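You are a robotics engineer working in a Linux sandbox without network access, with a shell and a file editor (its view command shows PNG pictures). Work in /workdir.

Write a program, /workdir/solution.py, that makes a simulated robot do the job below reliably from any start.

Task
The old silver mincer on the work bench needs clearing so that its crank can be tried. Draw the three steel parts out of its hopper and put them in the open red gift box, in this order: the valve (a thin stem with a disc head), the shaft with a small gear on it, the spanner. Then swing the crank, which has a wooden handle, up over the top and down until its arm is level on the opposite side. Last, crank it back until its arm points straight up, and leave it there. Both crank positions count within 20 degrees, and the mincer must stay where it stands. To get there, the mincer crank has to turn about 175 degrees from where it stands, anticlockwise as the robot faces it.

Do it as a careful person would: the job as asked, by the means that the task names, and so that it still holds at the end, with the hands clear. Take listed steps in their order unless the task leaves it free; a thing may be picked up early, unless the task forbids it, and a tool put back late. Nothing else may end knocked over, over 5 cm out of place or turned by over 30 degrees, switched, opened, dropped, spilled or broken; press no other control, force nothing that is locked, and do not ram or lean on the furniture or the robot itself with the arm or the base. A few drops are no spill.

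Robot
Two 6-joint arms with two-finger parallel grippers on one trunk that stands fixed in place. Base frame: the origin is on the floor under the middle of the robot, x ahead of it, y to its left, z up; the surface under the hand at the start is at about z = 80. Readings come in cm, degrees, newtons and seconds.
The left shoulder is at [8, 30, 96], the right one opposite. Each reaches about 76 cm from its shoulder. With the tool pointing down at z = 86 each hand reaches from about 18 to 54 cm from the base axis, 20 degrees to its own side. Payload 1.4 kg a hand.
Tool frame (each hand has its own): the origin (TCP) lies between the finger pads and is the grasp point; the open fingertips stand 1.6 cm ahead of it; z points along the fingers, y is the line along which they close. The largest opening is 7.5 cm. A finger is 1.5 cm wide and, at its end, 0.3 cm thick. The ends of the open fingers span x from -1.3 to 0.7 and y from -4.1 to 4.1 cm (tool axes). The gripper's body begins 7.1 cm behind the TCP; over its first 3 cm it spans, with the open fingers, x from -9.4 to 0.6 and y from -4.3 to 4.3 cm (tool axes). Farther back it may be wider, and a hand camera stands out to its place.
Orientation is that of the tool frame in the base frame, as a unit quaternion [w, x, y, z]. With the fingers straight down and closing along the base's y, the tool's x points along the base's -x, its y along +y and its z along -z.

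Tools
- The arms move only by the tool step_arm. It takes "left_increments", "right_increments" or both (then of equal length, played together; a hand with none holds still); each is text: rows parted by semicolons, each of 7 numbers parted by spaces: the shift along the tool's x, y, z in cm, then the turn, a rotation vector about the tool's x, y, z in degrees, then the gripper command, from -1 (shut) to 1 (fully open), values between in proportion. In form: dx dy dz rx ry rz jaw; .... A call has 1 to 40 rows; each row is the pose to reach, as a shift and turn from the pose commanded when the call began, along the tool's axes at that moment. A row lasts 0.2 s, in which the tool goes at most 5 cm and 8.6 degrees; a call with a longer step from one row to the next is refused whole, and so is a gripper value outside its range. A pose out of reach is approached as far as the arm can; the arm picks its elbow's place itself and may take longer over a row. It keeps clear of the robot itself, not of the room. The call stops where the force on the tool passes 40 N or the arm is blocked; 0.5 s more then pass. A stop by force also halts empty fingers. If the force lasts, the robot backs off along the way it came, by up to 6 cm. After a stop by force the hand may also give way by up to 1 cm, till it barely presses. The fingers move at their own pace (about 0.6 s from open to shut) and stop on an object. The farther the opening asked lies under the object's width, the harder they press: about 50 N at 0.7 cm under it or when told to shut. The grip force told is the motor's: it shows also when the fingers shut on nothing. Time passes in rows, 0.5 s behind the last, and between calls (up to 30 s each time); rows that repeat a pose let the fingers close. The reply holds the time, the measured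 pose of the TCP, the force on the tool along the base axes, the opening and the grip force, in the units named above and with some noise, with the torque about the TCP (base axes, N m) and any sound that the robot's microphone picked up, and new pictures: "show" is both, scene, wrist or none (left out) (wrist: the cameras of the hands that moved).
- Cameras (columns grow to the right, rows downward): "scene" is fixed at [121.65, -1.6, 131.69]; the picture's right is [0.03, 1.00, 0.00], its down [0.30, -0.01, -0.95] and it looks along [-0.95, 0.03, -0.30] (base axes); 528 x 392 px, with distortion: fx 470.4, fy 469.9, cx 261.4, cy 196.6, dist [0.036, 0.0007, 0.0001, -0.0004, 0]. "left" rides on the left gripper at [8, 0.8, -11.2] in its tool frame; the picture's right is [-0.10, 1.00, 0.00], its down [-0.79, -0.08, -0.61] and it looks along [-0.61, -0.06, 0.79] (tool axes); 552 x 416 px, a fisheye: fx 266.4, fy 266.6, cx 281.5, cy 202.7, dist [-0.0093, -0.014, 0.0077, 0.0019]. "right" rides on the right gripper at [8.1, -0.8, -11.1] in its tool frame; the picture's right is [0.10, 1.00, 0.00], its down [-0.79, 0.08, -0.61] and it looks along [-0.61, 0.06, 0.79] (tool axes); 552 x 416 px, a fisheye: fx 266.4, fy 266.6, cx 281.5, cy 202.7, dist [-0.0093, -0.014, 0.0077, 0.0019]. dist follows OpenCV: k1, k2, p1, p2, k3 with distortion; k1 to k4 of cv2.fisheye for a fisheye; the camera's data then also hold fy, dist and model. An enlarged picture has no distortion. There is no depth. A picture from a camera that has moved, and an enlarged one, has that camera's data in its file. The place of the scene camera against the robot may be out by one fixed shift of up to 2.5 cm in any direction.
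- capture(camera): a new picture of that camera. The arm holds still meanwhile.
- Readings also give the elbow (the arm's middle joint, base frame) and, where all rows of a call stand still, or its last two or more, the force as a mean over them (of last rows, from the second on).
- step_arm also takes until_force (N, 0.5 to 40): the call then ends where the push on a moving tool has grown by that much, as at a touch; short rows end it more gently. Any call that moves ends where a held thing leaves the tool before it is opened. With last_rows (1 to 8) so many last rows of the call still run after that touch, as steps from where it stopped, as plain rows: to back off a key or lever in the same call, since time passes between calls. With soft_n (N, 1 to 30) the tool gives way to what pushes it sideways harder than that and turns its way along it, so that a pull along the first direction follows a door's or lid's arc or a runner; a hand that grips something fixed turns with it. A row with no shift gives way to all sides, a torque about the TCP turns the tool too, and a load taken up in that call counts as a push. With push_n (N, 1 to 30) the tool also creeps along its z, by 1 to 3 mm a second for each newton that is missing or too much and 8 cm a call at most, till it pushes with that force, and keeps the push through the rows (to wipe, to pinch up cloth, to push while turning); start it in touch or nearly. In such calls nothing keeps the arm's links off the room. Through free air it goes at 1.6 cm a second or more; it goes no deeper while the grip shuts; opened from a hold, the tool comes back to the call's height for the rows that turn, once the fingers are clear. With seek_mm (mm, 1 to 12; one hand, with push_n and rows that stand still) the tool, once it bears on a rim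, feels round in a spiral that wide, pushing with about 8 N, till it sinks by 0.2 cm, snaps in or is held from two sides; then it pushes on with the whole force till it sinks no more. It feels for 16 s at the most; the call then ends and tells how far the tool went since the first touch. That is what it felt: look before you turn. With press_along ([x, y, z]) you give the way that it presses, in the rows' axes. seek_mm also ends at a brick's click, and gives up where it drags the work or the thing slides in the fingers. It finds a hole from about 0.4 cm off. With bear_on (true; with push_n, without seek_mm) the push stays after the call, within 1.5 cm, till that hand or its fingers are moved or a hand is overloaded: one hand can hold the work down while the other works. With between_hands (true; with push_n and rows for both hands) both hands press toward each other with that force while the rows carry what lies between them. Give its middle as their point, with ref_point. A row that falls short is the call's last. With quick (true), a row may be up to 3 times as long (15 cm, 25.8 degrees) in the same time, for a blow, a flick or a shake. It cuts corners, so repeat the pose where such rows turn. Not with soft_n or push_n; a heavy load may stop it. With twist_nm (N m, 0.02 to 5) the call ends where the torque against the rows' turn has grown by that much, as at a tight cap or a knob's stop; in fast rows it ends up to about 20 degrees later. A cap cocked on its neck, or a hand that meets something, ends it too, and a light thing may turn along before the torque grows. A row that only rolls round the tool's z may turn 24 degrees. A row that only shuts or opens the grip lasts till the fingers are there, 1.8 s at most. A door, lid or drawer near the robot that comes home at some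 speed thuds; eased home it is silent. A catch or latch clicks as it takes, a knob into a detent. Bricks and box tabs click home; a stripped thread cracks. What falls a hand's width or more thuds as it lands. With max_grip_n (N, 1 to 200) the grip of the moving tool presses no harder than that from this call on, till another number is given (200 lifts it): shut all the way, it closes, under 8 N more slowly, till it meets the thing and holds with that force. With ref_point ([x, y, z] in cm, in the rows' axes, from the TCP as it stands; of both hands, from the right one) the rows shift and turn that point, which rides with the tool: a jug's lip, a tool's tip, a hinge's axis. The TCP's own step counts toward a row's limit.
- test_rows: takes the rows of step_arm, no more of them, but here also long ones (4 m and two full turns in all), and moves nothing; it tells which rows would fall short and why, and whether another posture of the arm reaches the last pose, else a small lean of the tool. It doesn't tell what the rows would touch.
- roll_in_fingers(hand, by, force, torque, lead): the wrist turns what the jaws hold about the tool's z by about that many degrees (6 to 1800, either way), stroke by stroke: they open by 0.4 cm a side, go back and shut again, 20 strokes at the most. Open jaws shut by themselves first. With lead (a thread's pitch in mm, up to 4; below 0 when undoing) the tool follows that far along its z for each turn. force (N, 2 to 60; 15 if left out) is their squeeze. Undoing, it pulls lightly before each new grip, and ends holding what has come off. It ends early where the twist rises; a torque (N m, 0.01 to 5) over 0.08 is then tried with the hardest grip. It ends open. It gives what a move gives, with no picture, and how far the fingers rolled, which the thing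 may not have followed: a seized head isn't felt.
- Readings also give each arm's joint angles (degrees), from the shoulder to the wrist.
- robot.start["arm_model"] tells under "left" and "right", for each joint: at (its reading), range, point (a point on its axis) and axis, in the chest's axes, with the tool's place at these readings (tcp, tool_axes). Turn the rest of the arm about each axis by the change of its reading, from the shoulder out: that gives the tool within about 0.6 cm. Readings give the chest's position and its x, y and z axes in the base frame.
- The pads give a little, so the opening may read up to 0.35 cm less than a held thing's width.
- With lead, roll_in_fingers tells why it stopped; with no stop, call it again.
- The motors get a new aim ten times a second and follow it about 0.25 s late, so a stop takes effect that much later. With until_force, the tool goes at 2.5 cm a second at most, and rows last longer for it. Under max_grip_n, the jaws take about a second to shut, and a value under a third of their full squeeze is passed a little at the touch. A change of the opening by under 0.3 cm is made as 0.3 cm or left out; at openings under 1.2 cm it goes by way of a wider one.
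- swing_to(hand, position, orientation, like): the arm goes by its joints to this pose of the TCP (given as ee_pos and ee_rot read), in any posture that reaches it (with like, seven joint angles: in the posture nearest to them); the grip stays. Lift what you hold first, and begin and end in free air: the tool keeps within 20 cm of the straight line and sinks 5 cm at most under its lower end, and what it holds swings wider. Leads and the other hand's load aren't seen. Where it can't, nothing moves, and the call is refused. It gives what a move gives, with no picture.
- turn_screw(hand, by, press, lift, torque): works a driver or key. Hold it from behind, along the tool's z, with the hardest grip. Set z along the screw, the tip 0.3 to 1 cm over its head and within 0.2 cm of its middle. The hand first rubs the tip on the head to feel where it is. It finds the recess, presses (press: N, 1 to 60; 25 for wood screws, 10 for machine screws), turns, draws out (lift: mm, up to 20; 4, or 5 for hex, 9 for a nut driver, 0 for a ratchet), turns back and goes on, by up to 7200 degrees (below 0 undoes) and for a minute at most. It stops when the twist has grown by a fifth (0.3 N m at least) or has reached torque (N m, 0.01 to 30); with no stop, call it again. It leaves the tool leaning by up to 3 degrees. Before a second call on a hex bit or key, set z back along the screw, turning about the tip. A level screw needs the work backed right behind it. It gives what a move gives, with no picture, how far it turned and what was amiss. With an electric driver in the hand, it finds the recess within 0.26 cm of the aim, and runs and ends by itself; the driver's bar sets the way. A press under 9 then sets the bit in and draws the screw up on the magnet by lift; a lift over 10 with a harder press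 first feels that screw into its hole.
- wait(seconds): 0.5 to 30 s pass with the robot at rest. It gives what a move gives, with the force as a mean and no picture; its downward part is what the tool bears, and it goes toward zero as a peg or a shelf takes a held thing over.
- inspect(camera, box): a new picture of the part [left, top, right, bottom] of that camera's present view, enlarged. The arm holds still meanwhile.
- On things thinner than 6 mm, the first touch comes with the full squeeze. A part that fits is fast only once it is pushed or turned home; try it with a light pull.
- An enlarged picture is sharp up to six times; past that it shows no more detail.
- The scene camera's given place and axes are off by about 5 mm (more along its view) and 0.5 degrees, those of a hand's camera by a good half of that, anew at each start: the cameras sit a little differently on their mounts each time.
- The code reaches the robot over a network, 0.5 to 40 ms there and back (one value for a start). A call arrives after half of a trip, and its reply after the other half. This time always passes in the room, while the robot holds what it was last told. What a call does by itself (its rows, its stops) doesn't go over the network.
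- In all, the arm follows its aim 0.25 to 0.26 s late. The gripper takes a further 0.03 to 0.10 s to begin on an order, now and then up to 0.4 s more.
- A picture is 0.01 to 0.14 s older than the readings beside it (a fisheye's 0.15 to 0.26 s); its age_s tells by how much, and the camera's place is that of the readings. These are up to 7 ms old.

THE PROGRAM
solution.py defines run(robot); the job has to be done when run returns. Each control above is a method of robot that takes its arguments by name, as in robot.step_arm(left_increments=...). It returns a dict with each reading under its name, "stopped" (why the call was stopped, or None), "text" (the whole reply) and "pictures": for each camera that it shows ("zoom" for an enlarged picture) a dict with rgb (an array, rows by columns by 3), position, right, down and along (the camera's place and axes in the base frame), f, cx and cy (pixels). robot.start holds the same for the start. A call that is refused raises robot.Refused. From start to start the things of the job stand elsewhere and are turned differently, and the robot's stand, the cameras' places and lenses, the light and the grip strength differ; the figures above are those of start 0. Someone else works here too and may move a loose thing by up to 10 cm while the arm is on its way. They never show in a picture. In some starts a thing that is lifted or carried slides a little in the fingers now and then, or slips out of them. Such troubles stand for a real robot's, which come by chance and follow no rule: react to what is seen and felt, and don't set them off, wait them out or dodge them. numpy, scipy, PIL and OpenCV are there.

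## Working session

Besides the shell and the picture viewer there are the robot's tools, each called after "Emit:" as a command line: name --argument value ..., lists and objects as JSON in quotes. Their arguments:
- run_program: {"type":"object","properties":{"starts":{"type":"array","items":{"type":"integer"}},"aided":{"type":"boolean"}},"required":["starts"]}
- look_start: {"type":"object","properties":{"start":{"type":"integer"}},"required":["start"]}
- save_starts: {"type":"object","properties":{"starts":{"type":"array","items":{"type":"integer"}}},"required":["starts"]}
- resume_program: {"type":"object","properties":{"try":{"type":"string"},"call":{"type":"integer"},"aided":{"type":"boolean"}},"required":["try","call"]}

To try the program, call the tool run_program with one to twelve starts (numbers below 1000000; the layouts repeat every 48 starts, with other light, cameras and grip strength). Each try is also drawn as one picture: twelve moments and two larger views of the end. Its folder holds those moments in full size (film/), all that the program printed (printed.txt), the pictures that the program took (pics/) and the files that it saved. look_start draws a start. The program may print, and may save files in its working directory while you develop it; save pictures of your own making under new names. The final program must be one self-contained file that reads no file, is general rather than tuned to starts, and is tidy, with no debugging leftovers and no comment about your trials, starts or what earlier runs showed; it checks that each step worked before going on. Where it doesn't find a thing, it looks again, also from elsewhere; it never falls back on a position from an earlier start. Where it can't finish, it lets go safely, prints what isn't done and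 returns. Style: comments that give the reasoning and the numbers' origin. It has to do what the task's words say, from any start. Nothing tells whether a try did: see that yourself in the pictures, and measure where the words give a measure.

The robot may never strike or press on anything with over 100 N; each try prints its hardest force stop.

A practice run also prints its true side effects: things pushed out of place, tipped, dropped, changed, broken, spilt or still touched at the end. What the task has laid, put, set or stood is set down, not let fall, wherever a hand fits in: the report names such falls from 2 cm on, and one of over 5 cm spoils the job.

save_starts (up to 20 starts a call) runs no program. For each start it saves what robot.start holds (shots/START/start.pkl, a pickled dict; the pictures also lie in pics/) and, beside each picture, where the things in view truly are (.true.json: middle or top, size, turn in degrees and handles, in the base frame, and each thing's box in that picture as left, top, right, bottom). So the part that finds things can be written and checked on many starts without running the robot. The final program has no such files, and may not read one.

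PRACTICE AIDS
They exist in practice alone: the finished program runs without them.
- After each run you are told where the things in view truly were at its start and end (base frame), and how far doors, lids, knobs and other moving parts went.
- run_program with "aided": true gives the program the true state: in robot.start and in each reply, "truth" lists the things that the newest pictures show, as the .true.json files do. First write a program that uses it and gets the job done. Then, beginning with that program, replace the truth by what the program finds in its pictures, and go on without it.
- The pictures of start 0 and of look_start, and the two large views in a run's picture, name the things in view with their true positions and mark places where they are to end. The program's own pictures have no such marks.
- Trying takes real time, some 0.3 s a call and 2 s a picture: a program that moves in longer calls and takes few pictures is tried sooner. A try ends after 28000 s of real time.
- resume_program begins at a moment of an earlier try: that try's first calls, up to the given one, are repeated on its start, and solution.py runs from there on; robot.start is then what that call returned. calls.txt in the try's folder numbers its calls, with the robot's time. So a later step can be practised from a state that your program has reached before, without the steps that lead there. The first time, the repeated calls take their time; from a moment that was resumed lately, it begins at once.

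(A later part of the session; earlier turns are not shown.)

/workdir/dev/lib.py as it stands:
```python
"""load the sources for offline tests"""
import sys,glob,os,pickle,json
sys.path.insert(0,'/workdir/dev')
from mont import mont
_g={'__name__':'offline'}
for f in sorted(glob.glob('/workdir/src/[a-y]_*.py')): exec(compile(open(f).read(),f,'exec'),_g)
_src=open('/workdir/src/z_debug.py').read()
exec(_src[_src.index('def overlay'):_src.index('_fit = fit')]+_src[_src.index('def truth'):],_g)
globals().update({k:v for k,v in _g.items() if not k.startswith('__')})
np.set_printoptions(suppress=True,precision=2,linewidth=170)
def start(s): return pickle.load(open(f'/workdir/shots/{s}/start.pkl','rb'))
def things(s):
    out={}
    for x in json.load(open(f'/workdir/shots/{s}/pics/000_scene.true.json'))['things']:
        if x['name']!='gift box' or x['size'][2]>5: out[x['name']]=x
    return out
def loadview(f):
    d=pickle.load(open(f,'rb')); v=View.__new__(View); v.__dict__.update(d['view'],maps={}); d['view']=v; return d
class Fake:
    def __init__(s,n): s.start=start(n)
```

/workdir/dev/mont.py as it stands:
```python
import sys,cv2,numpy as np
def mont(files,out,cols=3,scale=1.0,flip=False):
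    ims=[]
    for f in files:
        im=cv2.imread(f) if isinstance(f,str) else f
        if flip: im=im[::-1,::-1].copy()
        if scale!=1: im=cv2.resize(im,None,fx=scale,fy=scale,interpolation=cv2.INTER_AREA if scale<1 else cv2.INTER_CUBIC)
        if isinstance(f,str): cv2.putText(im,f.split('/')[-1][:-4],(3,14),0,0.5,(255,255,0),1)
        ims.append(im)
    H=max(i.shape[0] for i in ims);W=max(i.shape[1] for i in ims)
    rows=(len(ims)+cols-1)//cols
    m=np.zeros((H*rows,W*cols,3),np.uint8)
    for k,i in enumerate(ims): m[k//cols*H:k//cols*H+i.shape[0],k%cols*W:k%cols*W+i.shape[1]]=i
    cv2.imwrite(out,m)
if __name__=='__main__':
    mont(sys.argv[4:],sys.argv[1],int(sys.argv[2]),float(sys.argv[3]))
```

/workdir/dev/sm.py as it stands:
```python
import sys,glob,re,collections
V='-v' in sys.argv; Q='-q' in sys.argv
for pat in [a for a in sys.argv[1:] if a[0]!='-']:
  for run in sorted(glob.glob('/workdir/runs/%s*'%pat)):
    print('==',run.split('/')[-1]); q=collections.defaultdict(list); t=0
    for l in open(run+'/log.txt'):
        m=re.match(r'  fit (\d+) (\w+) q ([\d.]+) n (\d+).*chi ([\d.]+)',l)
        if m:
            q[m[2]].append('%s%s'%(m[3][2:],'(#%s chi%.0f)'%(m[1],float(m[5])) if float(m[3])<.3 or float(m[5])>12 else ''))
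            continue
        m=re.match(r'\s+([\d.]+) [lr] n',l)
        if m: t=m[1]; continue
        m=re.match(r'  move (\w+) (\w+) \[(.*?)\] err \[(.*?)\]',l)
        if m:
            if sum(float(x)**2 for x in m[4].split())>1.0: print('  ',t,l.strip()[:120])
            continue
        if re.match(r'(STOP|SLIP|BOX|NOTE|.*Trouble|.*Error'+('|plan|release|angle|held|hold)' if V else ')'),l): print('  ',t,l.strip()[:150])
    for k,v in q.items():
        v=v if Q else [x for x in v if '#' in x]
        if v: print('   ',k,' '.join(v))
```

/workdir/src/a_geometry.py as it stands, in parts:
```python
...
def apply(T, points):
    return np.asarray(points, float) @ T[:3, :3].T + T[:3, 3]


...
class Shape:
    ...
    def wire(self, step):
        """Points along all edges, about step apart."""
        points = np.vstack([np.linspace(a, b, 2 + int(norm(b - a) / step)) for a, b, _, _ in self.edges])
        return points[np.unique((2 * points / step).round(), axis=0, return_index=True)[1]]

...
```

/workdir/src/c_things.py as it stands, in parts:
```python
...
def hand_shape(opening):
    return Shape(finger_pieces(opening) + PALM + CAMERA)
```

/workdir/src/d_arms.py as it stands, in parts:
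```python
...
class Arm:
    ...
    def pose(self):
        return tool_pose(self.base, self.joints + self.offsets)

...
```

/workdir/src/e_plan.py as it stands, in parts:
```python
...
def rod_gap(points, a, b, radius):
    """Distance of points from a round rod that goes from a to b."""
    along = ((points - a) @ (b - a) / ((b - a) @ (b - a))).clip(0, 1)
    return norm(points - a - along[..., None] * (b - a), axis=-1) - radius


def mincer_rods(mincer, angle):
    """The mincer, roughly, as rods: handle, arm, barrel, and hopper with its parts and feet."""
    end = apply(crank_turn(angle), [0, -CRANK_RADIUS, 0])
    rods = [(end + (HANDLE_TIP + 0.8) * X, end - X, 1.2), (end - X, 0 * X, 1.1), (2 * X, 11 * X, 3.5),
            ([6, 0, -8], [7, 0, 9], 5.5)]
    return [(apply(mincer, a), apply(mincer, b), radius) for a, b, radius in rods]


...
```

Emit:
run_program --starts '[1,3,4,5,6,7,8,10,11,40]'

```text
start 1: the program ran to its end; ended at 262 s after 212 calls; force stops 0; side effects: none; picture: runs/015_start1/film.png
truly, at the start (base frame, cm): engine valve middle [73.3, 10.3, 97.8], turned 65.0 degrees; gift box middle [53.3, -23.0, 84.8], turned -88.0 degrees; pinion shaft middle [69.8, 6.8, 98.0], turned 65.0 degrees; old spanner middle [72.0, 10.2, 97.5], turned 65.0 degrees; mincer crank middle [62.6, -1.6, 91.9], turned to -56.8 degrees (shut 0.0, open 360.0); strap drawer middle [65.7, -25.0, 66.9], slid to 0.0 (shut 0.0, open 32.0); tag drawer middle [65.7, 25.5, 66.9], slid to 0.0 (shut 0.0, open 32.0); mincer ornament middle [75.8, 9.9, 87.8], turned 90.0 degrees; ribbon bracelet middle [77.5, 34.0, 81.1], turned -90.0 degrees; corded bracelet middle [80.0, -39.0, 80.8], turned -90.0 degrees; leather key fob middle [80.0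, -20.9, 80.3], turned -90.0 degrees; mincer ring nut middle [77.3, 10.1, 90.7], turned to 0.0 degrees (shut 0.0, open 120.0); brown fob key ring middle [80.0, -16.8, 80.3], turned to -0.1 degrees (shut -120.0, open 120.0)
truly, at the end (base frame, cm): engine valve middle [53.6, -25.0, 81.4], turned 35.0 degrees; gift box middle [53.3, -23.0, 84.8], turned -88.0 degrees; pinion shaft middle [52.8, -21.7, 81.5], turned -67.0 degrees; old spanner middle [55.7, -23.2, 82.8], turned -47.0 degrees; mincer crank middle [62.5, 10.2, 102.4], turned to 27.7 degrees (shut 0.0, open 360.0); mincer ornament middle [75.8, 9.9, 87.8], turned 89.0 degrees; mincer ring nut middle [77.3, 10.0, 90.7], turned to 0.0 degrees (shut 0.0, open 120.0); ribbon bracelet middle [77.5, 34.0, 81.1], turned -90.0 degrees; tag drawer middle [65.7, 25.5, 66.9], slid to 0.0 (shut 0.0, open 32.0)
truly, parts that move: mincer crank turns from 0 (shut) to 360 (open) degrees: -56.8 at the start, -57.3 to 117.6 on the way, 27.7 at the end; strap drawer slides from 0 (shut) to 320 (open) mm: 0 at the start, 0 to 0 on the way, 0 at the end; tag drawer slides from 0 (shut) to 320 (open) mm: 0 at the start, 0 to 0 on the way, 0 at the end; mincer ring nut turns from 0 (shut) to 120 (open) degrees: 0 at the start, 0 to 0 on the way, 0 at the end; brown fob key ring turns from -120 (shut) to 120 (open) degrees: -0.1 at the start, -0.1 to -0.1 on the way, -0.1 at the end; brown fob rivet slides from 0 (shut) to 3 (open) mm: 0 at the start, 0 to 0 on the way, 0 at the end; teal fob rivet slides from 0 (shut) to 3 (open) mm: 0 at the start, 0 to 0 on the way, 0 at the end; teal fob key ring turns from -120 (shut) to 120 (open) degrees: -0.1 at the start, -0.1 to -0.1 on the way, -0.1 at the end

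start 3: the program ran to its end; ended at 260 s after 217 calls; force stops 0; side effects: none; picture: runs/015_start3/film.png
truly, at the start (base frame, cm): engine valve middle [63.3, 5.3, 97.8], turned 65.0 degrees; gift box middle [54.0, -19.4, 84.8], turned 82.0 degrees; pinion shaft middle [59.8, 1.8, 98.0], turned 65.0 degrees; old spanner middle [62.0, 5.2, 97.5], turned 65.0 degrees; mincer crank middle [52.6, -6.6, 91.9], turned to -56.8 degrees (shut 0.0, open 360.0); strap drawer middle [55.7, -30.0, 66.9], slid to 0.0 (shut 0.0, open 32.0); tag drawer middle [55.7, 20.5, 66.9], slid to 0.0 (shut 0.0, open 32.0); ribbon bracelet middle [67.5, 29.0, 81.1], turned -90.0 degrees; leather key fob middle [70.0, -25.9, 80.3], turned -90.0 degrees; brown fob key ring middle [70.0, -21.8, 80.3], turned to -0.1 degrees (shut -120.0, open 120.0); mincer ornament middle [65.8, 4.9, 87.8], turned 90.0 degrees; sponge middle [70.0, 45.0, 81.6]; care card middle [68.5, -12.2, 80.1], turned -90.0 degrees; mincer ring nut middle [67.3, 5.1, 90.7], turned to 0.0 degrees (shut 0.0, open 120.0); leather key fob middle [76.5, -25.9, 80.3], turned -90.0 degrees; ribbon bracelet middle [77.5, -35.0, 81.2], turned -90.0 degrees
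truly, at the end (base frame, cm): engine valve middle [53.9, -20.8, 81.4], turned 98.0 degrees; gift box middle [54.0, -19.4, 84.8], turned 82.0 degrees; pinion shaft middle [53.0, -22.7, 81.5], turned 71.0 degrees; old spanner middle [54.6, -17.5, 81.3], turned 69.0 degrees; mincer crank middle [52.5, 5.6, 102.4], turned to 29.3 degrees (shut 0.0, open 360.0); mincer ornament middle [65.8, 4.8, 87.8], turned 89.0 degrees; mincer ring nut middle [67.3, 5.0, 90.7], turned to 0.0 degrees (shut 0.0, open 120.0); ribbon bracelet middle [67.5, 29.0, 81.1], turned -90.0 degrees; tag drawer middle [55.7, 20.5, 66.9], slid to 0.0 (shut 0.0, open 32.0); corded bracelet middle [70.0, -44.0, 80.8], turned -90.0 degrees
truly, parts that move: mincer crank turns from 0 (shut) to 360 (open) degrees: -56.8 at the start, -57.4 to 115.9 on the way, 29.3 at the end; strap drawer slides from 0 (shut) to 320 (open) mm: 0 at the start, 0 to 0 on the way, 0 at the end; tag drawer slides from 0 (shut) to 320 (open) mm: 0 at the start, 0 to 0 on the way, 0 at the end; brown fob key ring turns from -120 (shut) to 120 (open) degrees: -0.1 at the start, -0.1 to -0.1 on the way, -0.1 at the end; mincer ring nut turns from 0 (shut) to 120 (open) degrees: 0 at the start, 0 to 0 on the way, 0 at the end; teal fob rivet slides from 0 (shut) to 3 (open) mm: 0 at the start, 0 to 0 on the way, 0 at the end; brown fob rivet slides from 0 (shut) to 3 (open) mm: 0 at the start, 0 to 0 on the way, 0 at the end; teal fob key ring turns from -120 (shut) to 120 (open) degrees: -0.1 at the start, -0.1 to -0.1 on the way, -0.1 at the end

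start 4: the program ran to its end; ended at 252 s after 201 calls; force stops 0; side effects: none; picture: runs/015_start4/film.png
truly, at the start (base frame, cm): engine valve middle [68.3, 10.3, 97.8], turned 65.0 degrees; gift box middle [48.6, -26.1, 84.8], turned 4.0 degrees; pinion shaft middle [64.8, 6.8, 98.0], turned 65.0 degrees; old spanner middle [67.0, 10.2, 97.5], turned 65.0 degrees; mincer crank middle [57.6, -1.6, 91.9], turned to -56.8 degrees (shut 0.0, open 360.0); tag drawer middle [60.7, 25.5, 66.9], slid to 0.0 (shut 0.0, open 32.0); ribbon bracelet middle [72.5, 34.0, 81.1], turned -90.0 degrees; mincer ornament middle [70.8, 9.9, 87.8], turned 90.0 degrees; strap drawer middle [60.7, -25.0, 66.9], slid to 0.0 (shut 0.0, open 32.0); mincer ring nut middle [72.3, 10.1, 90.7], turned to 0.0 degrees (shut 0.0, open 120.0); sponge middle [75.0, 50.0, 81.6]; box lid middle [84.2, 31.0, 83.2], turned -86.0 degrees
truly, at the end (base frame, cm): engine valve middle [48.4, -27.5, 81.4], turned 36.0 degrees; gift box middle [48.6, -26.1, 84.8], turned 4.0 degrees; pinion shaft middle [48.2, -24.3, 81.5], turned 110.0 degrees; old spanner middle [50.0, -26.7, 82.1], turned -6.0 degrees; mincer crank middle [57.5, 10.5, 102.4], turned to 29.0 degrees (shut 0.0, open 360.0); mincer ornament middle [70.8, 9.9, 87.8], turned 89.0 degrees; mincer ring nut middle [72.3, 10.0, 90.7], turned to 0.0 degrees (shut 0.0, open 120.0); ribbon bracelet middle [72.5, 34.0, 81.1], turned -90.0 degrees; tag drawer middle [60.7, 25.5, 66.9], slid to 0.0 (shut 0.0, open 32.0)
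truly, parts that move: mincer crank turns from 0 (shut) to 360 (open) degrees: -56.8 at the start, -57.2 to 115.9 on the way, 29 at the end; tag drawer slides from 0 (shut) to 320 (open) mm: 0 at the start, 0 to 0 on the way, 0 at the end; strap drawer slides from 0 (shut) to 320 (open) mm: 0 at the start, 0 to 0 on the way, 0 at the end; mincer ring nut turns from 0 (shut) to 120 (open) degrees: 0 at the start, 0 to 0 on the way, 0 at the end; brown fob rivet slides from 0 (shut) to 3 (open) mm: 0 at the start, 0 to 0 on the way, 0 at the end; teal fob rivet slides from 0 (shut) to 3 (open) mm: 0 at the start, 0 to 0 on the way, 0 at the end; brown fob key ring turns from -120 (shut) to 120 (open) degrees: -0.1 at the start, -0.1 to -0.1 on the way, -0.1 at the end; teal fob key ring turns from -120 (shut) to 120 (open) degrees: -0.1 at the start, -0.1 to -0.1 on the way, -0.1 at the end

start 5: the program ran to its end; ended at 269 s after 218 calls; force stops 0; side effects: none; picture: runs/015_start5/film.png
truly, at the start (base frame, cm): engine valve middle [68.3, 5.3, 97.8], turned 65.0 degrees; gift box middle [58.2, -32.5, 84.8], turned -177.0 degrees; pinion shaft middle [64.8, 1.8, 98.0], turned 65.0 degrees; old spanner middle [67.0, 5.2, 97.5], turned 65.0 degrees; mincer crank middle [57.6, -6.6, 91.9], turned to -56.8 degrees (shut 0.0, open 360.0); strap drawer middle [60.7, -30.0, 66.9], slid to 0.0 (shut 0.0, open 32.0); tag drawer middle [60.7, 20.5, 66.9], slid to 0.0 (shut 0.0, open 32.0); ribbon bracelet middle [72.5, 29.0, 81.1], turned -90.0 degrees; leather key fob middle [75.0, -25.9, 80.3], turned -90.0 degrees; brown fob key ring middle [75.0, -21.8, 80.3], turned to -0.1 degrees (shut -120.0, open 120.0); mincer ornament middle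 [70.8, 4.9, 87.8], turned 90.0 degrees; corded bracelet middle [75.0, -44.0, 80.8], turned -90.0 degrees; care card middle [73.5, -12.2, 80.1], turned -90.0 degrees; sponge middle [75.0, 45.0, 81.6]; mincer ring nut middle [72.3, 5.1, 90.7], turned to 0.0 degrees (shut 0.0, open 120.0); leather key fob middle [81.5, -25.9, 80.3], turned -90.0 degrees
truly, at the end (base frame, cm): engine valve middle [57.4, -32.4, 81.4], turned 88.0 degrees; gift box middle [58.2, -32.5, 84.8], turned -177.0 degrees; old spanner middle [59.9, -32.3, 82.5], turned 19.0 degrees; mincer crank middle [57.5, 5.4, 102.4], turned to 28.1 degrees (shut 0.0, open 360.0); mincer ornament middle [70.8, 4.8, 87.8], turned 89.0 degrees; mincer ring nut middle [72.3, 5.0, 90.7], turned to 0.0 degrees (shut 0.0, open 120.0); ribbon bracelet middle [72.5, 29.0, 81.1], turned -90.0 degrees; tag drawer middle [60.7, 20.5, 66.9], slid to 0.0 (shut 0.0, open 32.0)
truly, parts that move: mincer crank turns from 0 (shut) to 360 (open) degrees: -56.8 at the start, -57.4 to 119.4 on the way, 28.1 at the end; strap drawer slides from 0 (shut) to 320 (open) mm: 0 at the start, 0 to 0 on the way, 0 at the end; tag drawer slides from 0 (shut) to 320 (open) mm: 0 at the start, 0 to 0 on the way, 0 at the end; brown fob key ring turns from -120 (shut) to 120 (open) degrees: -0.1 at the start, -0.1 to -0.1 on the way, -0.1 at the end; mincer ring nut turns from 0 (shut) to 120 (open) degrees: 0 at the start, 0 to 0 on the way, 0 at the end; teal fob key ring turns from -120 (shut) to 120 (open) degrees: -0.1 at the start, -0.1 to -0.1 on the way, -0.1 at the end; teal fob rivet slides from 0 (shut) to 3 (open) mm: 0 at the start, 0 to 0 on the way, 0 at the end; brown fob rivet slides from 0 (shut) to 3 (open)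 mm: 0 at the start, 0 to 0 on the way, 0 at the end

start 6: the program ran to its end; ended at 255 s after 203 calls; force stops 0; side effects: none; picture: runs/015_start6/film.png
truly, at the start (base frame, cm): engine valve middle [68.3, 5.3, 97.8], turned 65.0 degrees; gift box middle [58.2, -25.1, 84.8], turned -54.0 degrees; pinion shaft middle [64.8, 1.8, 98.0], turned 65.0 degrees; old spanner middle [67.0, 5.2, 97.5], turned 65.0 degrees; mincer crank middle [57.6, -6.6, 91.9], turned to -56.8 degrees (shut 0.0, open 360.0); strap drawer middle [60.7, -30.0, 66.9], slid to 0.0 (shut 0.0, open 32.0); tag drawer middle [60.7, 20.5, 66.9], slid to 0.0 (shut 0.0, open 32.0); ribbon bracelet middle [72.5, 29.0, 81.1], turned -90.0 degrees; leather key fob middle [75.0, -25.9, 80.3], turned -90.0 degrees; mincer ornament middle [70.8, 4.9, 87.8], turned 90.0 degrees; care card middle [73.5, -12.2, 80.1], turned -90.0 degrees; sponge middle [75.0, 45.0, 81.6]; mincer ring nut middle [72.3, 5.1, 90.7], turned to 0.0 degrees (shut 0.0, open 120.0); leather key fob middle [81.5, -25.9, 80.3], turned -90.0 degrees; ribbon bracelet middle [82.5, -35.0, 81.2], turned -90.0 degrees
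truly, at the end (base frame, cm): engine valve middle [57.5, -25.3, 81.4], turned 75.0 degrees; gift box middle [58.2, -25.1, 84.8], turned -54.0 degrees; pinion shaft middle [56.8, -23.2, 81.6], turned 160.0 degrees; old spanner middle [59.5, -27.6, 81.3], turned 25.0 degrees; mincer crank middle [57.5, 5.3, 102.4], turned to 28.0 degrees (shut 0.0, open 360.0); mincer ornament middle [70.8, 4.8, 87.8], turned 89.0 degrees; mincer ring nut middle [72.3, 5.0, 90.7], turned to 0.0 degrees (shut 0.0, open 120.0); ribbon bracelet middle [72.5, 29.0, 81.1], turned -90.0 degrees; tag drawer middle [60.7, 20.5, 66.9], slid to 0.0 (shut 0.0, open 32.0)
truly, parts that move: mincer crank turns from 0 (shut) to 360 (open) degrees: -56.8 at the start, -57.3 to 117.8 on the way, 28 at the end; strap drawer slides from 0 (shut) to 320 (open) mm: 0 at the start, 0 to 0 on the way, 0 at the end; tag drawer slides from 0 (shut) to 320 (open) mm: 0 at the start, 0 to 0 on the way, 0 at the end; mincer ring nut turns from 0 (shut) to 120 (open) degrees: 0 at the start, 0 to 0 on the way, 0 at the end; teal fob rivet slides from 0 (shut) to 3 (open) mm: 0 at the start, 0 to 0 on the way, 0 at the end; press ram slides from 0 (shut) to 30 (open) mm: 0 at the start, 0 to 0 on the way, 0 at the end; teal fob key ring turns from -120 (shut) to 120 (open) degrees: -0.1 at the start, -0.1 to -0.1 on the way, -0.1 at the end; brown fob rivet slides from 0 (shut) to 3 (open) mm: 0 at the start, 0 to 0 on the way, 0 at the end

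start 7: the program ran to its end; ended at 253 s after 214 calls; force stops 0; side effects: none; picture: runs/015_start7/film.png
truly, at the start (base frame, cm): engine valve middle [68.3, 0.3, 97.8], turned 65.0 degrees; gift box middle [66.6, -37.0, 84.8], turned 175.0 degrees; pinion shaft middle [64.8, -3.2, 98.0], turned 65.0 degrees; old spanner middle [67.0, 0.2, 97.5], turned 65.0 degrees; mincer crank middle [57.6, -11.6, 91.9], turned to -56.8 degrees (shut 0.0, open 360.0); strap drawer middle [60.7, -35.0, 66.9], slid to 0.0 (shut 0.0, open 32.0); tag drawer middle [60.7, 15.5, 66.9], slid to 0.0 (shut 0.0, open 32.0); ribbon bracelet middle [72.5, 24.0, 81.1], turned -90.0 degrees; leather key fob middle [75.0, -30.9, 80.3], turned -90.0 degrees; brown fob key ring middle [75.0, -26.8, 80.3], turned to -0.1 degrees (shut -120.0, open 120.0); sponge middle [75.0, 40.0, 81.6]; care card middle [73.5, -17.2, 80.1], turned -90.0 degrees; mincer ornament middle [70.8, -0.1, 87.8], turned 90.0 degrees; leather key fob middle [81.5, -30.9, 80.3], turned -90.0 degrees; teal fob key ring middle [81.5, -26.8, 80.3], turned to -0.1 degrees (shut -120.0, open 120.0); mincer ring nut middle [72.3, 0.1, 90.7], turned to 0.0 degrees (shut 0.0, open 120.0)
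truly, at the end (base frame, cm): engine valve middle [66.1, -37.2, 81.4], turned 68.0 degrees; gift box middle [66.6, -37.1, 84.8], turned 175.0 degrees; old spanner middle [67.2, -35.0, 80.6], turned 93.0 degrees; mincer crank middle [57.0, -10.7, 88.4], turned to -74.1 degrees (shut 0.0, open 360.0); mincer ornament middle [70.4, 0.4, 87.8], turned 89.0 degrees; mincer ring nut middle [71.9, 0.6, 90.7], turned to 0.0 degrees (shut 0.0, open 120.0); ribbon bracelet middle [72.5, 24.0, 81.1], turned -90.0 degrees; tag drawer middle [60.7, 15.5, 66.9], slid to 0.0 (shut 0.0, open 32.0)
truly, parts that move: mincer crank turns from 0 (shut) to 360 (open) degrees: -56.8 at the start, -74.1 to -56.8 on the way, -74.1 at the end; strap drawer slides from 0 (shut) to 320 (open) mm: 0 at the start, 0 to 0 on the way, 0 at the end; tag drawer slides from 0 (shut) to 320 (open) mm: 0 at the start, 0 to 0 on the way, 0 at the end; brown fob key ring turns from -120 (shut) to 120 (open) degrees: -0.1 at the start, -0.1 to -0.1 on the way, -0.1 at the end; teal fob key ring turns from -120 (shut) to 120 (open) degrees: -0.1 at the start, -0.1 to -0.1 on the way, -0.1 at the end; mincer ring nut turns from 0 (shut) to 120 (open) degrees: 0 at the start, 0 to 0 on the way, 0 at the end; press ram slides from 0 (shut) to 30 (open) mm: 0 at the start, 0 to 0 on the way, 0 at the end; press lever turns from 0 (shut) to 63 (open) degrees: -0 at the start, -0 to -0 on the way, -0 at the end

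start 8: the program ran to its end; ended at 267 s after 225 calls; force stops 0; side effects: none; picture: runs/015_start8/film.png
truly, at the start (base frame, cm): engine valve middle [68.3, 5.3, 97.8], turned 65.0 degrees; gift box middle [55.1, -32.7, 84.8], turned 164.0 degrees; pinion shaft middle [64.8, 1.8, 98.0], turned 65.0 degrees; old spanner middle [67.0, 5.2, 97.5], turned 65.0 degrees; mincer crank middle [57.6, -6.6, 91.9], turned to -56.8 degrees (shut 0.0, open 360.0); strap drawer middle [60.7, -30.0, 66.9], slid to 0.0 (shut 0.0, open 32.0); tag drawer middle [60.7, 20.5, 66.9], slid to 0.0 (shut 0.0, open 32.0); ribbon bracelet middle [72.5, 29.0, 81.1], turned -90.0 degrees; leather key fob middle [75.0, -25.9, 80.3], turned -90.0 degrees; mincer ornament middle [70.8, 4.9, 87.8], turned 90.0 degrees; corded bracelet middle [75.0, -44.0, 80.8], turned -90.0 degrees; sponge middle [75.0, 45.0, 81.6]; care card middle [73.5, -12.2, 80.1], turned -90.0 degrees; mincer ring nut middle [72.3, 5.1, 90.7], turned to 0.0 degrees (shut 0.0, open 120.0); leather key fob middle [81.5, -25.9, 80.3], turned -90.0 degrees; ribbon bracelet middle [82.5, -35.0, 81.2], turned -90.0 degrees
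truly, at the end (base frame, cm): engine valve middle [53.8, -33.6, 81.4], turned 108.0 degrees; gift box middle [55.1, -32.7, 84.8], turned 164.0 degrees; pinion shaft middle [57.5, -33.0, 81.5], turned -42.0 degrees; old spanner middle [51.4, -31.5, 80.6], turned -17.0 degrees; mincer crank middle [57.5, 5.2, 102.4], turned to 27.9 degrees (shut 0.0, open 360.0); mincer ornament middle [70.8, 4.9, 87.8], turned 90.0 degrees; mincer ring nut middle [72.3, 5.0, 90.7], turned to 0.0 degrees (shut 0.0, open 120.0); ribbon bracelet middle [72.5, 29.0, 81.1], turned -90.0 degrees; tag drawer middle [60.7, 20.5, 66.9], slid to 0.0 (shut 0.0, open 32.0)
truly, parts that move: mincer crank turns from 0 (shut) to 360 (open) degrees: -56.8 at the start, -57.7 to 117.4 on the way, 27.9 at the end; strap drawer slides from 0 (shut) to 320 (open) mm: 0 at the start, 0 to 0 on the way, 0 at the end; tag drawer slides from 0 (shut) to 320 (open) mm: 0 at the start, 0 to 0 on the way, 0 at the end; mincer ring nut turns from 0 (shut) to 120 (open) degrees: 0 at the start, 0 to 0 on the way, 0 at the end; brown fob key ring turns from -120 (shut) to 120 (open) degrees: -0.1 at the start, -0.1 to -0.1 on the way, -0.1 at the end; teal fob key ring turns from -120 (shut) to 120 (open) degrees: -0.1 at the start, -0.1 to -0.1 on the way, -0.1 at the end; brown fob rivet slides from 0 (shut) to 3 (open) mm: 0 at the start, 0 to 0 on the way, 0 at the end; teal fob rivet slides from 0 (shut) to 3 (open) mm: 0 at the start, 0 to 0 on the way, 0 at the end

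start 10: the program ran to its end; ended at 257 s after 219 calls; force stops 0; side effects: none; picture: runs/015_start10/film.png
truly, at the start (base frame, cm): engine valve middle [68.3, 5.3, 97.8], turned 65.0 degrees; gift box middle [48.3, -27.0, 84.8], turned 105.0 degrees; pinion shaft middle [64.8, 1.8, 98.0], turned 65.0 degrees; old spanner middle [67.0, 5.2, 97.5], turned 65.0 degrees; mincer crank middle [57.6, -6.6, 91.9], turned to -56.8 degrees (shut 0.0, open 360.0); tag drawer middle [60.7, 20.5, 66.9], slid to 0.0 (shut 0.0, open 32.0); ribbon bracelet middle [72.5, 29.0, 81.1], turned -90.0 degrees; strap drawer middle [60.7, -30.0, 66.9], slid to 0.0 (shut 0.0, open 32.0); mincer ornament middle [70.8, 4.9, 87.8], turned 90.0 degrees; sponge middle [75.0, 45.0, 81.6]; mincer ring nut middle [72.3, 5.1, 90.7], turned to 0.0 degrees (shut 0.0, open 120.0); box lid middle [84.2, 26.0, 83.2], turned -86.0 degrees
truly, at the end (base frame, cm): engine valve middle [50.7, -27.1, 81.4], turned 160.0 degrees; gift box middle [48.3, -27.0, 84.8], turned 105.0 degrees; pinion shaft middle [47.1, -25.0, 81.8], turned -78.0 degrees; old spanner middle [49.2, -27.9, 81.9], turned 31.0 degrees; mincer crank middle [57.5, 5.2, 102.4], turned to 27.7 degrees (shut 0.0, open 360.0); mincer ornament middle [70.8, 4.9, 87.8], turned 90.0 degrees; mincer ring nut middle [72.3, 5.0, 90.7], turned to 0.0 degrees (shut 0.0, open 120.0); ribbon bracelet middle [72.5, 29.0, 81.1], turned -90.0 degrees; tag drawer middle [60.7, 20.5, 66.9], slid to 0.0 (shut 0.0, open 32.0)
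truly, parts that move: mincer crank turns from 0 (shut) to 360 (open) degrees: -56.8 at the start, -57.4 to 118.5 on the way, 27.7 at the end; tag drawer slides from 0 (shut) to 320 (open) mm: 0 at the start, 0 to 0 on the way, 0 at the end; strap drawer slides from 0 (shut) to 320 (open) mm: 0 at the start, 0 to 0 on the way, 0 at the end; mincer ring nut turns from 0 (shut) to 120 (open) degrees: 0 at the start, 0 to 0 on the way, 0 at the end; brown fob key ring turns from -120 (shut) to 120 (open) degrees: -0.1 at the start, -0.1 to -0.1 on the way, -0.1 at the end; teal fob key ring turns from -120 (shut) to 120 (open) degrees: -0.1 at the start, -0.1 to -0.1 on the way, -0.1 at the end; brown fob rivet slides from 0 (shut) to 3 (open) mm: 0 at the start, 0 to 0 on the way, 0 at the end; teal fob rivet slides from 0 (shut) to 3 (open) mm: 0 at the start, 0 to 0 on the way, 0 at the end

start 11: the program ran to its end; ended at 264 s after 224 calls; force stops 0; side effects: none; picture: runs/015_start11/film.png
truly, at the start (base frame, cm): engine valve middle [68.3, 10.3, 97.8], turned 65.0 degrees; gift box middle [60.5, -36.0, 84.8], turned -163.0 degrees; pinion shaft middle [64.8, 6.8, 98.0], turned 65.0 degrees; old spanner middle [67.0, 10.2, 97.5], turned 65.0 degrees; mincer crank middle [57.6, -1.6, 91.9], turned to -56.8 degrees (shut 0.0, open 360.0); tag drawer middle [60.7, 25.5, 66.9], slid to 0.0 (shut 0.0, open 32.0); strap drawer middle [60.7, -25.0, 66.9], slid to 0.0 (shut 0.0, open 32.0); ribbon bracelet middle [72.5, 34.0, 81.1], turned -90.0 degrees; mincer ornament middle [70.8, 9.9, 87.8], turned 90.0 degrees; corded bracelet middle [75.0, -39.0, 80.8], turned -90.0 degrees; leather key fob middle [75.0, -20.9, 80.3], turned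 -90.0 degrees; mincer ring nut middle [72.3, 10.1, 90.7], turned to 0.0 degrees (shut 0.0, open 120.0); brown fob key ring middle [75.0, -16.8, 80.3], turned to -0.1 degrees (shut -120.0, open 120.0); sponge middle [75.0, 50.0, 81.6]; care card middle [73.5, -7.2, 80.1], turned -90.0 degrees; ribbon bracelet middle [82.5, -30.0, 81.2], turned -90.0 degrees
truly, at the end (base frame, cm): engine valve middle [61.7, -35.1, 81.4], turned -123.0 degrees; gift box middle [60.5, -36.0, 84.8], turned -163.0 degrees; pinion shaft middle [60.5, -38.3, 81.9], turned 83.0 degrees; old spanner middle [60.1, -35.2, 81.9], turned -2.0 degrees; mincer crank middle [57.5, 10.3, 102.4], turned to 28.4 degrees (shut 0.0, open 360.0); mincer ornament middle [70.8, 9.9, 87.8], turned 90.0 degrees; mincer ring nut middle [72.3, 10.0, 90.7], turned to 0.0 degrees (shut 0.0, open 120.0); ribbon bracelet middle [72.5, 34.0, 81.1], turned -90.0 degrees; tag drawer middle [60.7, 25.5, 66.9], slid to 0.0 (shut 0.0, open 32.0)
truly, parts that move: mincer crank turns from 0 (shut) to 360 (open) degrees: -56.8 at the start, -57.3 to 116.6 on the way, 28.4 at the end; tag drawer slides from 0 (shut) to 320 (open) mm: 0 at the start, 0 to 0 on the way, 0 at the end; strap drawer slides from 0 (shut) to 320 (open) mm: 0 at the start, 0 to 0 on the way, 0 at the end; mincer ring nut turns from 0 (shut) to 120 (open) degrees: 0 at the start, 0 to 0 on the way, 0 at the end; brown fob key ring turns from -120 (shut) to 120 (open) degrees: -0.1 at the start, -0.1 to -0.1 on the way, -0.1 at the end; brown fob rivet slides from 0 (shut) to 3 (open) mm: 0 at the start, 0 to 0 on the way, 0 at the end; press lever turns from 0 (shut) to 63 (open) degrees: -0 at the start, -0 to -0 on the way, -0 at the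 end; press ram slides from 0 (shut) to 30 (open) mm: 0 at the start, 0 to 0 on the way, 0 at the end

start 40: the program ran to its end; ended at 292 s after 227 calls; force stops 0; side effects: none; picture: runs/015_start40/film.png
truly, at the start (base frame, cm): engine valve middle [63.3, 5.3, 97.8], turned 65.0 degrees; gift box middle [56.0, -14.9, 84.8], turned -180.0 degrees; pinion shaft middle [59.8, 1.8, 98.0], turned 65.0 degrees; old spanner middle [62.0, 5.2, 97.5], turned 65.0 degrees; mincer crank middle [52.6, -6.6, 91.9], turned to -56.8 degrees (shut 0.0, open 360.0); strap drawer middle [55.7, -30.0, 66.9], slid to 0.0 (shut 0.0, open 32.0); tag drawer middle [55.7, 20.5, 66.9], slid to 0.0 (shut 0.0, open 32.0); ribbon bracelet middle [67.5, 29.0, 81.1], turned -90.0 degrees; leather key fob middle [70.0, -25.9, 80.3], turned -90.0 degrees; brown fob key ring middle [70.0, -21.8, 80.3], turned to -0.1 degrees (shut -120.0, open 120.0); mincer ornament middle [65.8, 4.9, 87.8], turned 90.0 degrees; corded bracelet middle [70.0, -44.0, 80.8], turned -90.0 degrees; sponge middle [70.0, 45.0, 81.6]; care card middle [68.5, -12.2, 80.1], turned -90.0 degrees; mincer ring nut middle [67.3, 5.1, 90.7], turned to 0.0 degrees (shut 0.0, open 120.0); leather key fob middle [76.5, -25.9, 80.3], turned -90.0 degrees
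truly, at the end (base frame, cm): gift box middle [56.0, -15.0, 84.8], turned -180.0 degrees; old spanner middle [58.2, -14.2, 81.9], turned -93.0 degrees; mincer crank middle [52.5, 5.7, 102.4], turned to 29.0 degrees (shut 0.0, open 360.0); mincer ornament middle [65.7, 4.8, 87.8], turned 88.0 degrees; mincer ring nut middle [67.2, 4.9, 90.7], turned to 0.0 degrees (shut 0.0, open 120.0); ribbon bracelet middle [67.5, 29.0, 81.1], turned -90.0 degrees; tag drawer middle [55.7, 20.5, 66.9], slid to 0.0 (shut 0.0, open 32.0); corded bracelet middle [70.0, -44.0, 80.8], turned -90.0 degrees
truly, parts that move: mincer crank turns from 0 (shut) to 360 (open) degrees: -56.8 at the start, -58.2 to 118.4 on the way, 29 at the end; strap drawer slides from 0 (shut) to 320 (open) mm: 0 at the start, 0 to 0 on the way, 0 at the end; tag drawer slides from 0 (shut) to 320 (open) mm: 0 at the start, 0 to 0 on the way, 0 at the end; brown fob key ring turns from -120 (shut) to 120 (open) degrees: -0.1 at the start, -0.1 to -0.1 on the way, -0.1 at the end; mincer ring nut turns from 0 (shut) to 120 (open) degrees: 0 at the start, 0 to 0 on the way, 0 at the end; teal fob key ring turns from -120 (shut) to 120 (open) degrees: -0.1 at the start, -0.1 to -0.1 on the way, -0.1 at the end; brown fob rivet slides from 0 (shut) to 3 (open) mm: 0 at the start, 0 to 0 on the way, 0 at the end; teal fob rivet slides from 0 (shut) to 3 (open) mm: 0 at the start, 0 to 0 on the way, 0 at the end
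```

```bash
cd /workdir; python dev/sm.py 015 | cut -c1-200; tail -52 runs/015_start7/log.txt | grep -v "^left_\|^right_\|^chest" | cut -c1-170 | head -40
```

```text
== 015_start1
    see_part 58(#19 chi14) 40(#22 chi40) 57(#24 chi20) 61(#28 chi45) 39(#52 chi14)
== 015_start10
   50.3 STOP clock: 50.3
    see_part 41(#55 chi13) 58(#85 chi14)
== 015_start11
   76.1 move right lay [ 56.3  -34.07  98.91] err [-0.2  -0.17 -1.46] 1.7 slack 3.4
    see_part 62(#24 chi15) 49(#27 chi25) 49(#30 chi25) 35(#55 chi12) 60(#63 chi14) 53(#85 chi19) 62(#87 chi17) 57(#90 chi19) 54(#91 chi12)
    see_crank 52(#124 chi16)
== 015_start3
    see_mincer 48(#13 chi14)
    see_box 60(#9 chi13)
    see_part 59(#19 chi15) 38(#22 chi30) 54(#24 chi22) 55(#28 chi53) 26(#55 chi16) 62(#57 chi22) 34(#61 chi16)
    see_crank 51(#130 chi13)
== 015_start4
   166.9 STOP clock: 166.9
   190.6 STOP clock: 190.6
   190.6 move right lay [ 41.89 -26.23 105.46] err [ 1.12  0.06 -1.66] 0.5 slack -0.4
   197.0 move right turn_crank [ 47.32  -9.22 100.01] err [-0.08 -0.26 -2.  ] 2.7 slack 8.4
    see_box 58(#94 chi14)
    see_part 61(#22 chi22) 37(#52 chi17) 52(#82 chi16)
    see_crank 51(#121 chi12)
== 015_start40
   152.4 STOP clock: 152.4
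   188.4 move right hand_over [ 41.09  -6.23 108.06] err [-0.69 -0.42 -0.64] 0.4 slack 4.5
   217.2 move right descend [ 57.25 -19.59  92.24] err [-0.34  0.03 -1.83] 2.0 slack 1.7
    see_box 61(#9 chi13)
    see_part 56(#22 chi15) 39(#58 chi20) 21(#59 chi26) 42(#61 chi15) 38(#64 chi20) 13(#65 chi10) 56(#92 chi16) 47(#94 chi30) 57(#97 chi17) 47(#98 chi18)
== 015_start5
    see_part 48(#30 chi15)
== 015_start6
   105.3 move left hand_over [ 50.43   6.08 111.02] err [ 0.11 -0.08  1.05] 1.8 slack 7.4
    see_part 56(#24 chi18) 49(#27 chi34) 62(#28 chi17) 46(#55 chi17) 57(#88 chi14)
    see_crank 29(#68 chi0)
== 015_start7
   27.5 move left draw [ 62.39   8.23 107.18] err [0.35 0.28 1.02] 2.8 slack 6.1
   60.7 move right descend [ 66.45 -35.74  89.44] err [-0.14  0.14 -1.21] 0.9 slack 0.3
   61.6 move right descend [ 66.46 -35.86  86.72] err [0.05 0.09 1.02] 0.8 slack 0.3
   62.5 move right descend [ 66.46 -35.86  86.72] err [-0.38 -0.   -0.93] 1.3 slack 0.3
   70.7 move right lay [ 61.33 -35.59  99.44] err [ 0.57  0.15 -1.08] 0.8 slack 3.6
   73.6 move right lay [ 56.35 -35.09 105.44] err [ 0.1   0.02 -1.34] 2.6 slack 4.2
   113.5 move right lay [ 59.96 -38.17 105.21] err [-0.05  0.36 -0.96] 2.4 slack 3.4
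   119.5 move right descend [ 66.97 -39.22  96.1 ] err [-0.09  0.04 -1.57] 1.4 slack 1.3
   127.9 move right descend [ 66.4  -38.73  84.68] err [0.36 0.24 0.98] 1.0 slack 0.4
   185.3 move right descend [ 66.5  -33.93  87.23] err [-0.25  0.11 -0.97] 1.1 slack 1.1
    see_part 61(#22 chi40) 53(#24 chi16) 60(#28 chi19) 51(#82 chi12)
    see_crank 21(#103 chi2) 19(#105 chi4) 11(#107 chi3) 08(#109 chi0) 06(#111 chi0) 08(#113 chi4) 09(#117 chi5) 28(#119 chi4) 08(#121 chi3) 19(#125 chi8)
== 015_start8
   117.4 move left hand_over [ 50.55   4.98 111.2 ] err [ 0.12 -0.06  1.06] 2.1 slack 7.3
    see_mincer 48(#16 chi15)
    see_part 42(#55 chi13) 51(#85 chi18)
    see_crank 52(#114 chi14) 49(#124 chi13)
  move left turn_crank [ 42.01  12.36 104.69] err [-0.04  0.08  0.29] 0.3 slack 8.1
     200.1 r n1 p [ 57.02 -33.71 105.95] w 5.48/5.5 g 0 F [1.  0.  0.1] lead [-0.19 -1.64  0.19 -0.65  0.4  -0.14]  
     202.0 r n7 p [ 45.77 -18.87 100.56] w 5.48/5.5 g 0 F [5.3 1.  2.1] lead [ 0.29 -1.34  1.28 -2.09 -0.69 -0.22]  
  move right turn_crank [ 45.83 -18.96 100.12] err [-0.06  0.09  0.44] 0.7 slack 7.5
  fit 103 see_crank q 0.21 n 93 score 4 d [ 0.57 -0.36  1.04] [-0.4  -0.92 -0.35] chi 2.4 (0.4s)
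     203.6 r n3 p [ 51.48 -17.14  95.22] w 5.48/5.5 g 0 F [-5.6 -1.5 -1.5] lead [ 0.24  0.15 -0.3  -2.12 -1.01 -0.24]  
     204.3 r n1 p [ 51.72 -17.17  94.81] w 5.48/5.5 g 0 F [-4.2 -1.5 -0.6] lead [ 0.16 -0.14 -0.19 -2.22 -0.82 -0.21]  
  move right turn_crank [ 51.71 -17.23  94.98] err [ 0.01  0.06 -0.17] 0.3 slack 8.2
  fit 105 see_crank q 0.19 n 117 score 3 d [-0.22 -0.14 -1.22] [-0.28  1.18  1.  ] chi 3.5 (0.3s)
     206.0 r n4 p [ 54.66 -16.49  92.39] w 5.48/5.5 g 0 F [-5.8 -2.4 -0.8] lead [ 0.24  0.06 -0.67 -1.56 -0.69 -0.35]  
  move right turn_crank [ 54.65 -16.36  92.41] err [ 0.01 -0.12 -0.02] 0.3 slack 8.8
     209.7 r n1 p [ 54.95 -16.44  92.68] w 0.00/0.0 g 38 F [-2.4 -0.7  1.1] lead [ 0.3   0.   -0.38 -1.09 -0.78 -0.36]  
     213.0 r n14 p [ 54.59 -11.39 102.68] w 0.00/0.0 g 39 F [-7.2 -5.9 -4.8] lead [ 0.6   0.12 -0.77 -0.37 -1.76 -0.74]  
     214.9 r n1 p [ 54.62 -11.48 102.73] w 5.99/6.0 g 0 F [ 0.4  0.3 -0.4] lead [ 0.68  0.09 -0.63 -0.49 -1.67 -0.75]  
     216.3 r n4 p [ 51.09 -10.42 105.9 ] w 5.99/6.0 g 0 F [-1.4 -1.6 -4.6] lead [ 0.76 -2.08  1.02 -1.51 -1.74  0.08]  
  move right turn_crank [ 50.86 -10.36 105.84] err [ 0.23 -0.06  0.07] 0.4 slack 4.7
  fit 107 see_crank q 0.11 n 107 score -5 d [-0.15  1.25  0.42] [-2.11 -0.23  1.04] chi 2.6 (0.3s)
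     217.8 r n3 p [ 44.39 -15.26 108.03] w 5.99/6.0 g 0 F [5.1 4.8 4.2] lead [ 0.45 -1.97  1.9  -0.89 -0.99 -0.37]  
  move right turn_crank [ 44.09 -15.42 107.9 ] err [0.29 0.16 0.12] 0.5 slack 4.8
     220.3 r n10 p [ 35.89 -42.41 107.98] w 5.99/6.0 g 0 F [-1.4  2.6 -2.1] lead [-0.02 -1.13  0.83 -1.33  0.91  0.31]  
  move right turn_crank [ 36. -42. 108.] err [-0.11 -0.41 -0.02] 1.9 slack 5.0
  fit 109 see_crank q 0.08 n 56 score -4 d [ 0.15  0.19 -0.49] [0.92 0.28 0.3 ] chi 0.4 (0.3s)
angle 45 45.0 [59.47  1.03 90.69  2.25]
     223.2 l n10 p [ 44.84 -10.88 102.42] w 7.51/7.5 g 0 F [-2.4  7.1  0.5] lead [-0.19  1.03 -0.78 -0.88  0.41  0.76]  
  move left turn_crank [ 44.73 -11.06 102.21] err [0.11 0.19 0.21] 0.5 slack 3.0
  fit 111 see_crank q 0.06 n 86 score -8 d [-0.15 -0.26 -0.01] [-0.04  0.01 -0.36] chi 0.2 (0.3s)
     225.9 l n9 p [ 53.77 -10.56 102.14] w 7.51/7.5 g 0 F [-6.3  7.9  0.4] lead [ 0.15  0.85 -0.82  0.45 -0.48  0.34]  
  move left turn_crank [ 53.73 -10.71 102.21] err [ 0.05  0.16 -0.07] 0.4 slack 4.1
  fit 113 see_crank q 0.08 n 135 score -11 d [-0.13 -1.18 -1.22] [ 4.27  0.37 -0.27] chi 3.8 (0.4s)
     227.2 l n1 p [ 53.77 -10.64 102.17] w 4.22/4.2 g 0 F [-2.1  4.3  0.7] lead [ 0.18  0.87 -0.86  0.55 -0.22  0.05]  
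     230.9 l n16 p [ 53.37   0.77 106.94] w 4.22/4.2 g 0 F [ 2.  -2.8 -0.9] lead [ 0.11 -0.8   0.4  -0.28 -0.25 -0.11]  
  fit 115 see_crank q 0.41 n 108 score 27 d [-0.22  1.22  0.11] [-4.08 -0.2   0.36] chi 3.1 (0.4s)
angle 90 94.09920395654834 [-1.09  1.59  0.43]
     234.7 l n14 p [ 52.66  12.46 102.15] w 4.22/4.2 g 0 F [ 3.  -1.6  1.1] lead [ 0.32 -0.53  0.46 -0.69 -0.58 -0.34]  
  fit 117 see_crank q 0.09 n 109 score -9 d [-0.2  -0.09 -1.38] [-3.38  0.71 -1.02] chi 5.1 (0.4s)
angle 135 135.0 [-1.06 -0.16  0.65]
     239.0 l n17 p [52.5  17.23 89.9 ] w 4.22/4.2 g 0 F [-0.9 -0.3  4.9] lead [ 0.01  0.62  0.26 -0.6   0.11 -0.55]  
  fit 119 see_crank q 0.28 n 131 score 15 d [-0.46  0.23  0.29] [5.31 1.29 0.23] chi 4.5 (0.4s)
angle 183 183.0 [-0.89 -0.14  0.75]
     243.4 l n17 p [ 52.78  12.38 101.98] w 4.22/4.2 g 0 F [-0.1  1.9 -2.9] lead [-0.17 -0.63 -0.59  0.18  0.23  0.47]  
```

```bash
cd /workdir && cd dev && python - <<'E'
from lib import *
M=pose([60.2,0.1,90.7]); rods=mincer_rods(M,5.7)[:2]
for f in sorted(glob.glob('../runs/015_start7/v*.pkl')):
    d=loadview(f)
    if d['who'] in('check_box','lay','turn_crank'):
        P=apply(d['hand'],hand_shape(d['width']).wire(1)); z=d['hand'][:3,2]
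        print(f[-8:-4],d['who'],d['hand'][:3,3],'joints',d['joints'].round(0),'gap %.1f'%min(rod_gap(P,*r).min() for r in rods), d['state'][24:28])
E
cd ..; grep -A22 "^STOP" runs/015_start{10,4,40}/log.txt | grep -i "reach\|stop\|sound\|joint angles" | grep -v "left_joint" | cut -c1-230
```

```text
v033 check_box [ 61.16 -35.59  99.25] joints [-6. 40. 56. 44.  2. -3.] gap 16.7 [59.66  0.47 90.71  0.59]
v035 lay [ 61.33 -35.6   98.58] joints [-6. 40. 56. 44.  2. -3.] gap 16.4 [59.79  0.61 90.72  0.78]
v036 check_box [ 66.29 -35.49  93.07] joints [-6. 57. 40. 45.  3. -5.] gap 14.0 [59.79  0.61 90.72  0.78]
v038 lay [ 66.37 -35.45  92.59] joints [-6. 57. 40. 45.  3. -5.] gap 13.8 [59.87  0.69 90.71  0.88]
v039 lay [ 65.57 -35.46  95.09] joints [-6. 61. 24. 58.  3. -5.] gap 14.8 [59.87  0.69 90.71  0.88]
v040 check_box [ 61.79 -35.56  98.3 ] joints [-6. 41. 55. 44.  1. -4.] gap 13.8 [59.87  0.69 90.71  0.88]
v063 check_box [ 63.   -38.69 100.01] joints [ -3.  41.  57.  37. -23.   7.] gap 14.1 [59.49  0.88 90.72  1.49]
v065 lay [ 63.09 -38.64  99.74] joints [ -3.  41.  57.  37. -23.   7.] gap 13.9 [59.51  0.9  90.72  1.51]
v066 check_box [ 66.97 -39.26  93.67] joints [ -3.  56.  44.  37. -24.   8.] gap 11.7 [59.51  0.9  90.72  1.51]
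v068 lay [ 67.02 -39.24  93.34] joints [ -3.  56.  44.  37. -24.   8.] gap 11.6 [59.54  0.93 90.72  1.55]
v069 lay [ 67.06 -38.82  99.37] joints [ -3.  55.  33.  45. -24.   7.] gap 13.3 [59.54  0.93 90.72  1.55]
v070 check_box [ 63.13 -38.63 100.32] joints [ -3.  40.  57.  37. -23.   7.] gap 14.0 [59.54  0.93 90.72  1.55]
v093 check_box [ 62.44 -34.11 100.06] joints [-9. 40. 56. 42. 15. -1.] gap 16.7 [59.45  1.01 90.7   2.21]
v095 lay [ 62.46 -34.17 100.11] joints [-9. 40. 56. 42. 15. -1.] gap 16.8 [59.45  1.01 90.7   2.21]
v096 check_box [ 66.68 -33.79  93.55] joints [-9. 59. 35. 48. 16. -1.] gap 14.2 [59.45  1.01 90.7   2.21]
v098 lay [ 66.7  -33.75  93.31] joints [-9. 59. 35. 48. 16. -1.] gap 14.0 [59.47  1.03 90.69  2.24]
v099 lay [ 66.74 -33.88  99.13] joints [-8. 54. 33. 49. 15. -1.] gap 16.0 [59.47  1.03 90.69  2.24]
v100 check_box [ 62.63 -33.58 100.64] joints [-9. 39. 56. 41. 15. -1.] gap 13.7 [59.47  1.03 90.69  2.24]
v102 turn_crank [ 45.77 -18.87 100.56] joints [ 12.  -2. 114.  19.   3.  19.] gap 7.8 [59.47  1.03 90.69  2.25]
v104 turn_crank [ 51.72 -17.17  94.81] joints [ 12.  14. 110.   8.   2.  19.] gap 1.1 [59.47  1.03 90.69  2.25]
v106 turn_crank [ 51.09 -10.42 105.9 ] joints [ 34.  28.  63.  52. -38.   9.] gap 12.6 [59.47  1.03 90.69  2.25]
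v108 turn_crank [ 41.97  12.43 104.99] joints [-26.  -8. 109.  24.  -4.   1.] gap 23.6 [59.47  1.03 90.69  2.25]
v110 turn_crank [ 44.84 -10.88 102.42] joints [-64.  40.  89. -44.  64.  44.] gap 8.5 [59.47  1.03 90.69  2.25]
v112 turn_crank [ 53.77 -10.56 102.14] joints [-55.  50.  71. -36.  55.  45.] gap 4.7 [59.47  1.03 90.69  2.25]
v114 turn_crank [ 53.37   0.77 106.94] joints [-44.  21. 105. -41.  44.  -0.] gap 15.2 [59.47  1.03 90.69  2.25]
v116 turn_crank [ 52.66  12.46 102.15] joints [-26.   6. 131. -41.  27. -50.] gap 16.1 [59.36  1.12 90.68  2.18]
v118 turn_crank [52.5  17.23 89.9 ] joints [-16.  25. 144. -66.  16. -99.] gap 16.6 [59.36  1.12 90.68  2.18]
v120 turn_crank [ 52.78  12.38 101.98] joints [-26.   6. 130. -41.  27. -50.] gap 15.9 [59.36  1.12 90.68  2.18]
v122 turn_crank [ 53.16   0.11 107.08] joints [-45.  21. 104. -40.  45.   2.] gap 15.2 [59.36  1.12 90.68  2.18]
v124 turn_crank [ 41.97  12.48 105.06] joints [-26.  -8. 109.  23.  -3.   1.] gap 23.7 [59.26  1.15 90.68  2.03]
runs/015_start10/log.txt:STOP clock: 50.3
runs/015_start10/log.txt-right_joint angles: [1.9, 19.6, 0.0, 64.7, 87.1, 73.2, -70.9]
runs/015_start10/log.txt-right hand out of reach, approached as far as the arm can: row 13 (row 13: joint 4 at its end (1 is at the shoulder); short by 0.5 cm and 1.0 degrees)
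runs/015_start4/log.txt:STOP clock: 166.9
runs/015_start4/log.txt-right_joint angles: [11.7, 21.6, 0.0, 66.4, 87.7, 117.9, 90.7]
runs/015_start4/log.txt-right hand out of reach, approached as far as the arm can: row 22 (row 22: joint 4 at its end (1 is at the shoulder); short by 0.4 cm and 1.0 degrees)
runs/015_start4/log.txt:STOP clock: 190.6
runs/015_start4/log.txt-right_joint angles: [11.7, 18.2, 0.0, 71.7, 87.4, 119.4, 91.0]
runs/015_start4/log.txt-right hand out of reach, approached as far as the arm can: row 3 (row 3: joint 4 at its end (1 is at the shoulder); short by 2.4 cm and 1.0 degrees)
runs/015_start40/log.txt:STOP clock: 152.4
runs/015_start40/log.txt-right_joint angles: [10.2, 57.1, 0.0, 44.1, 74.5, 67.0, -77.7]
```

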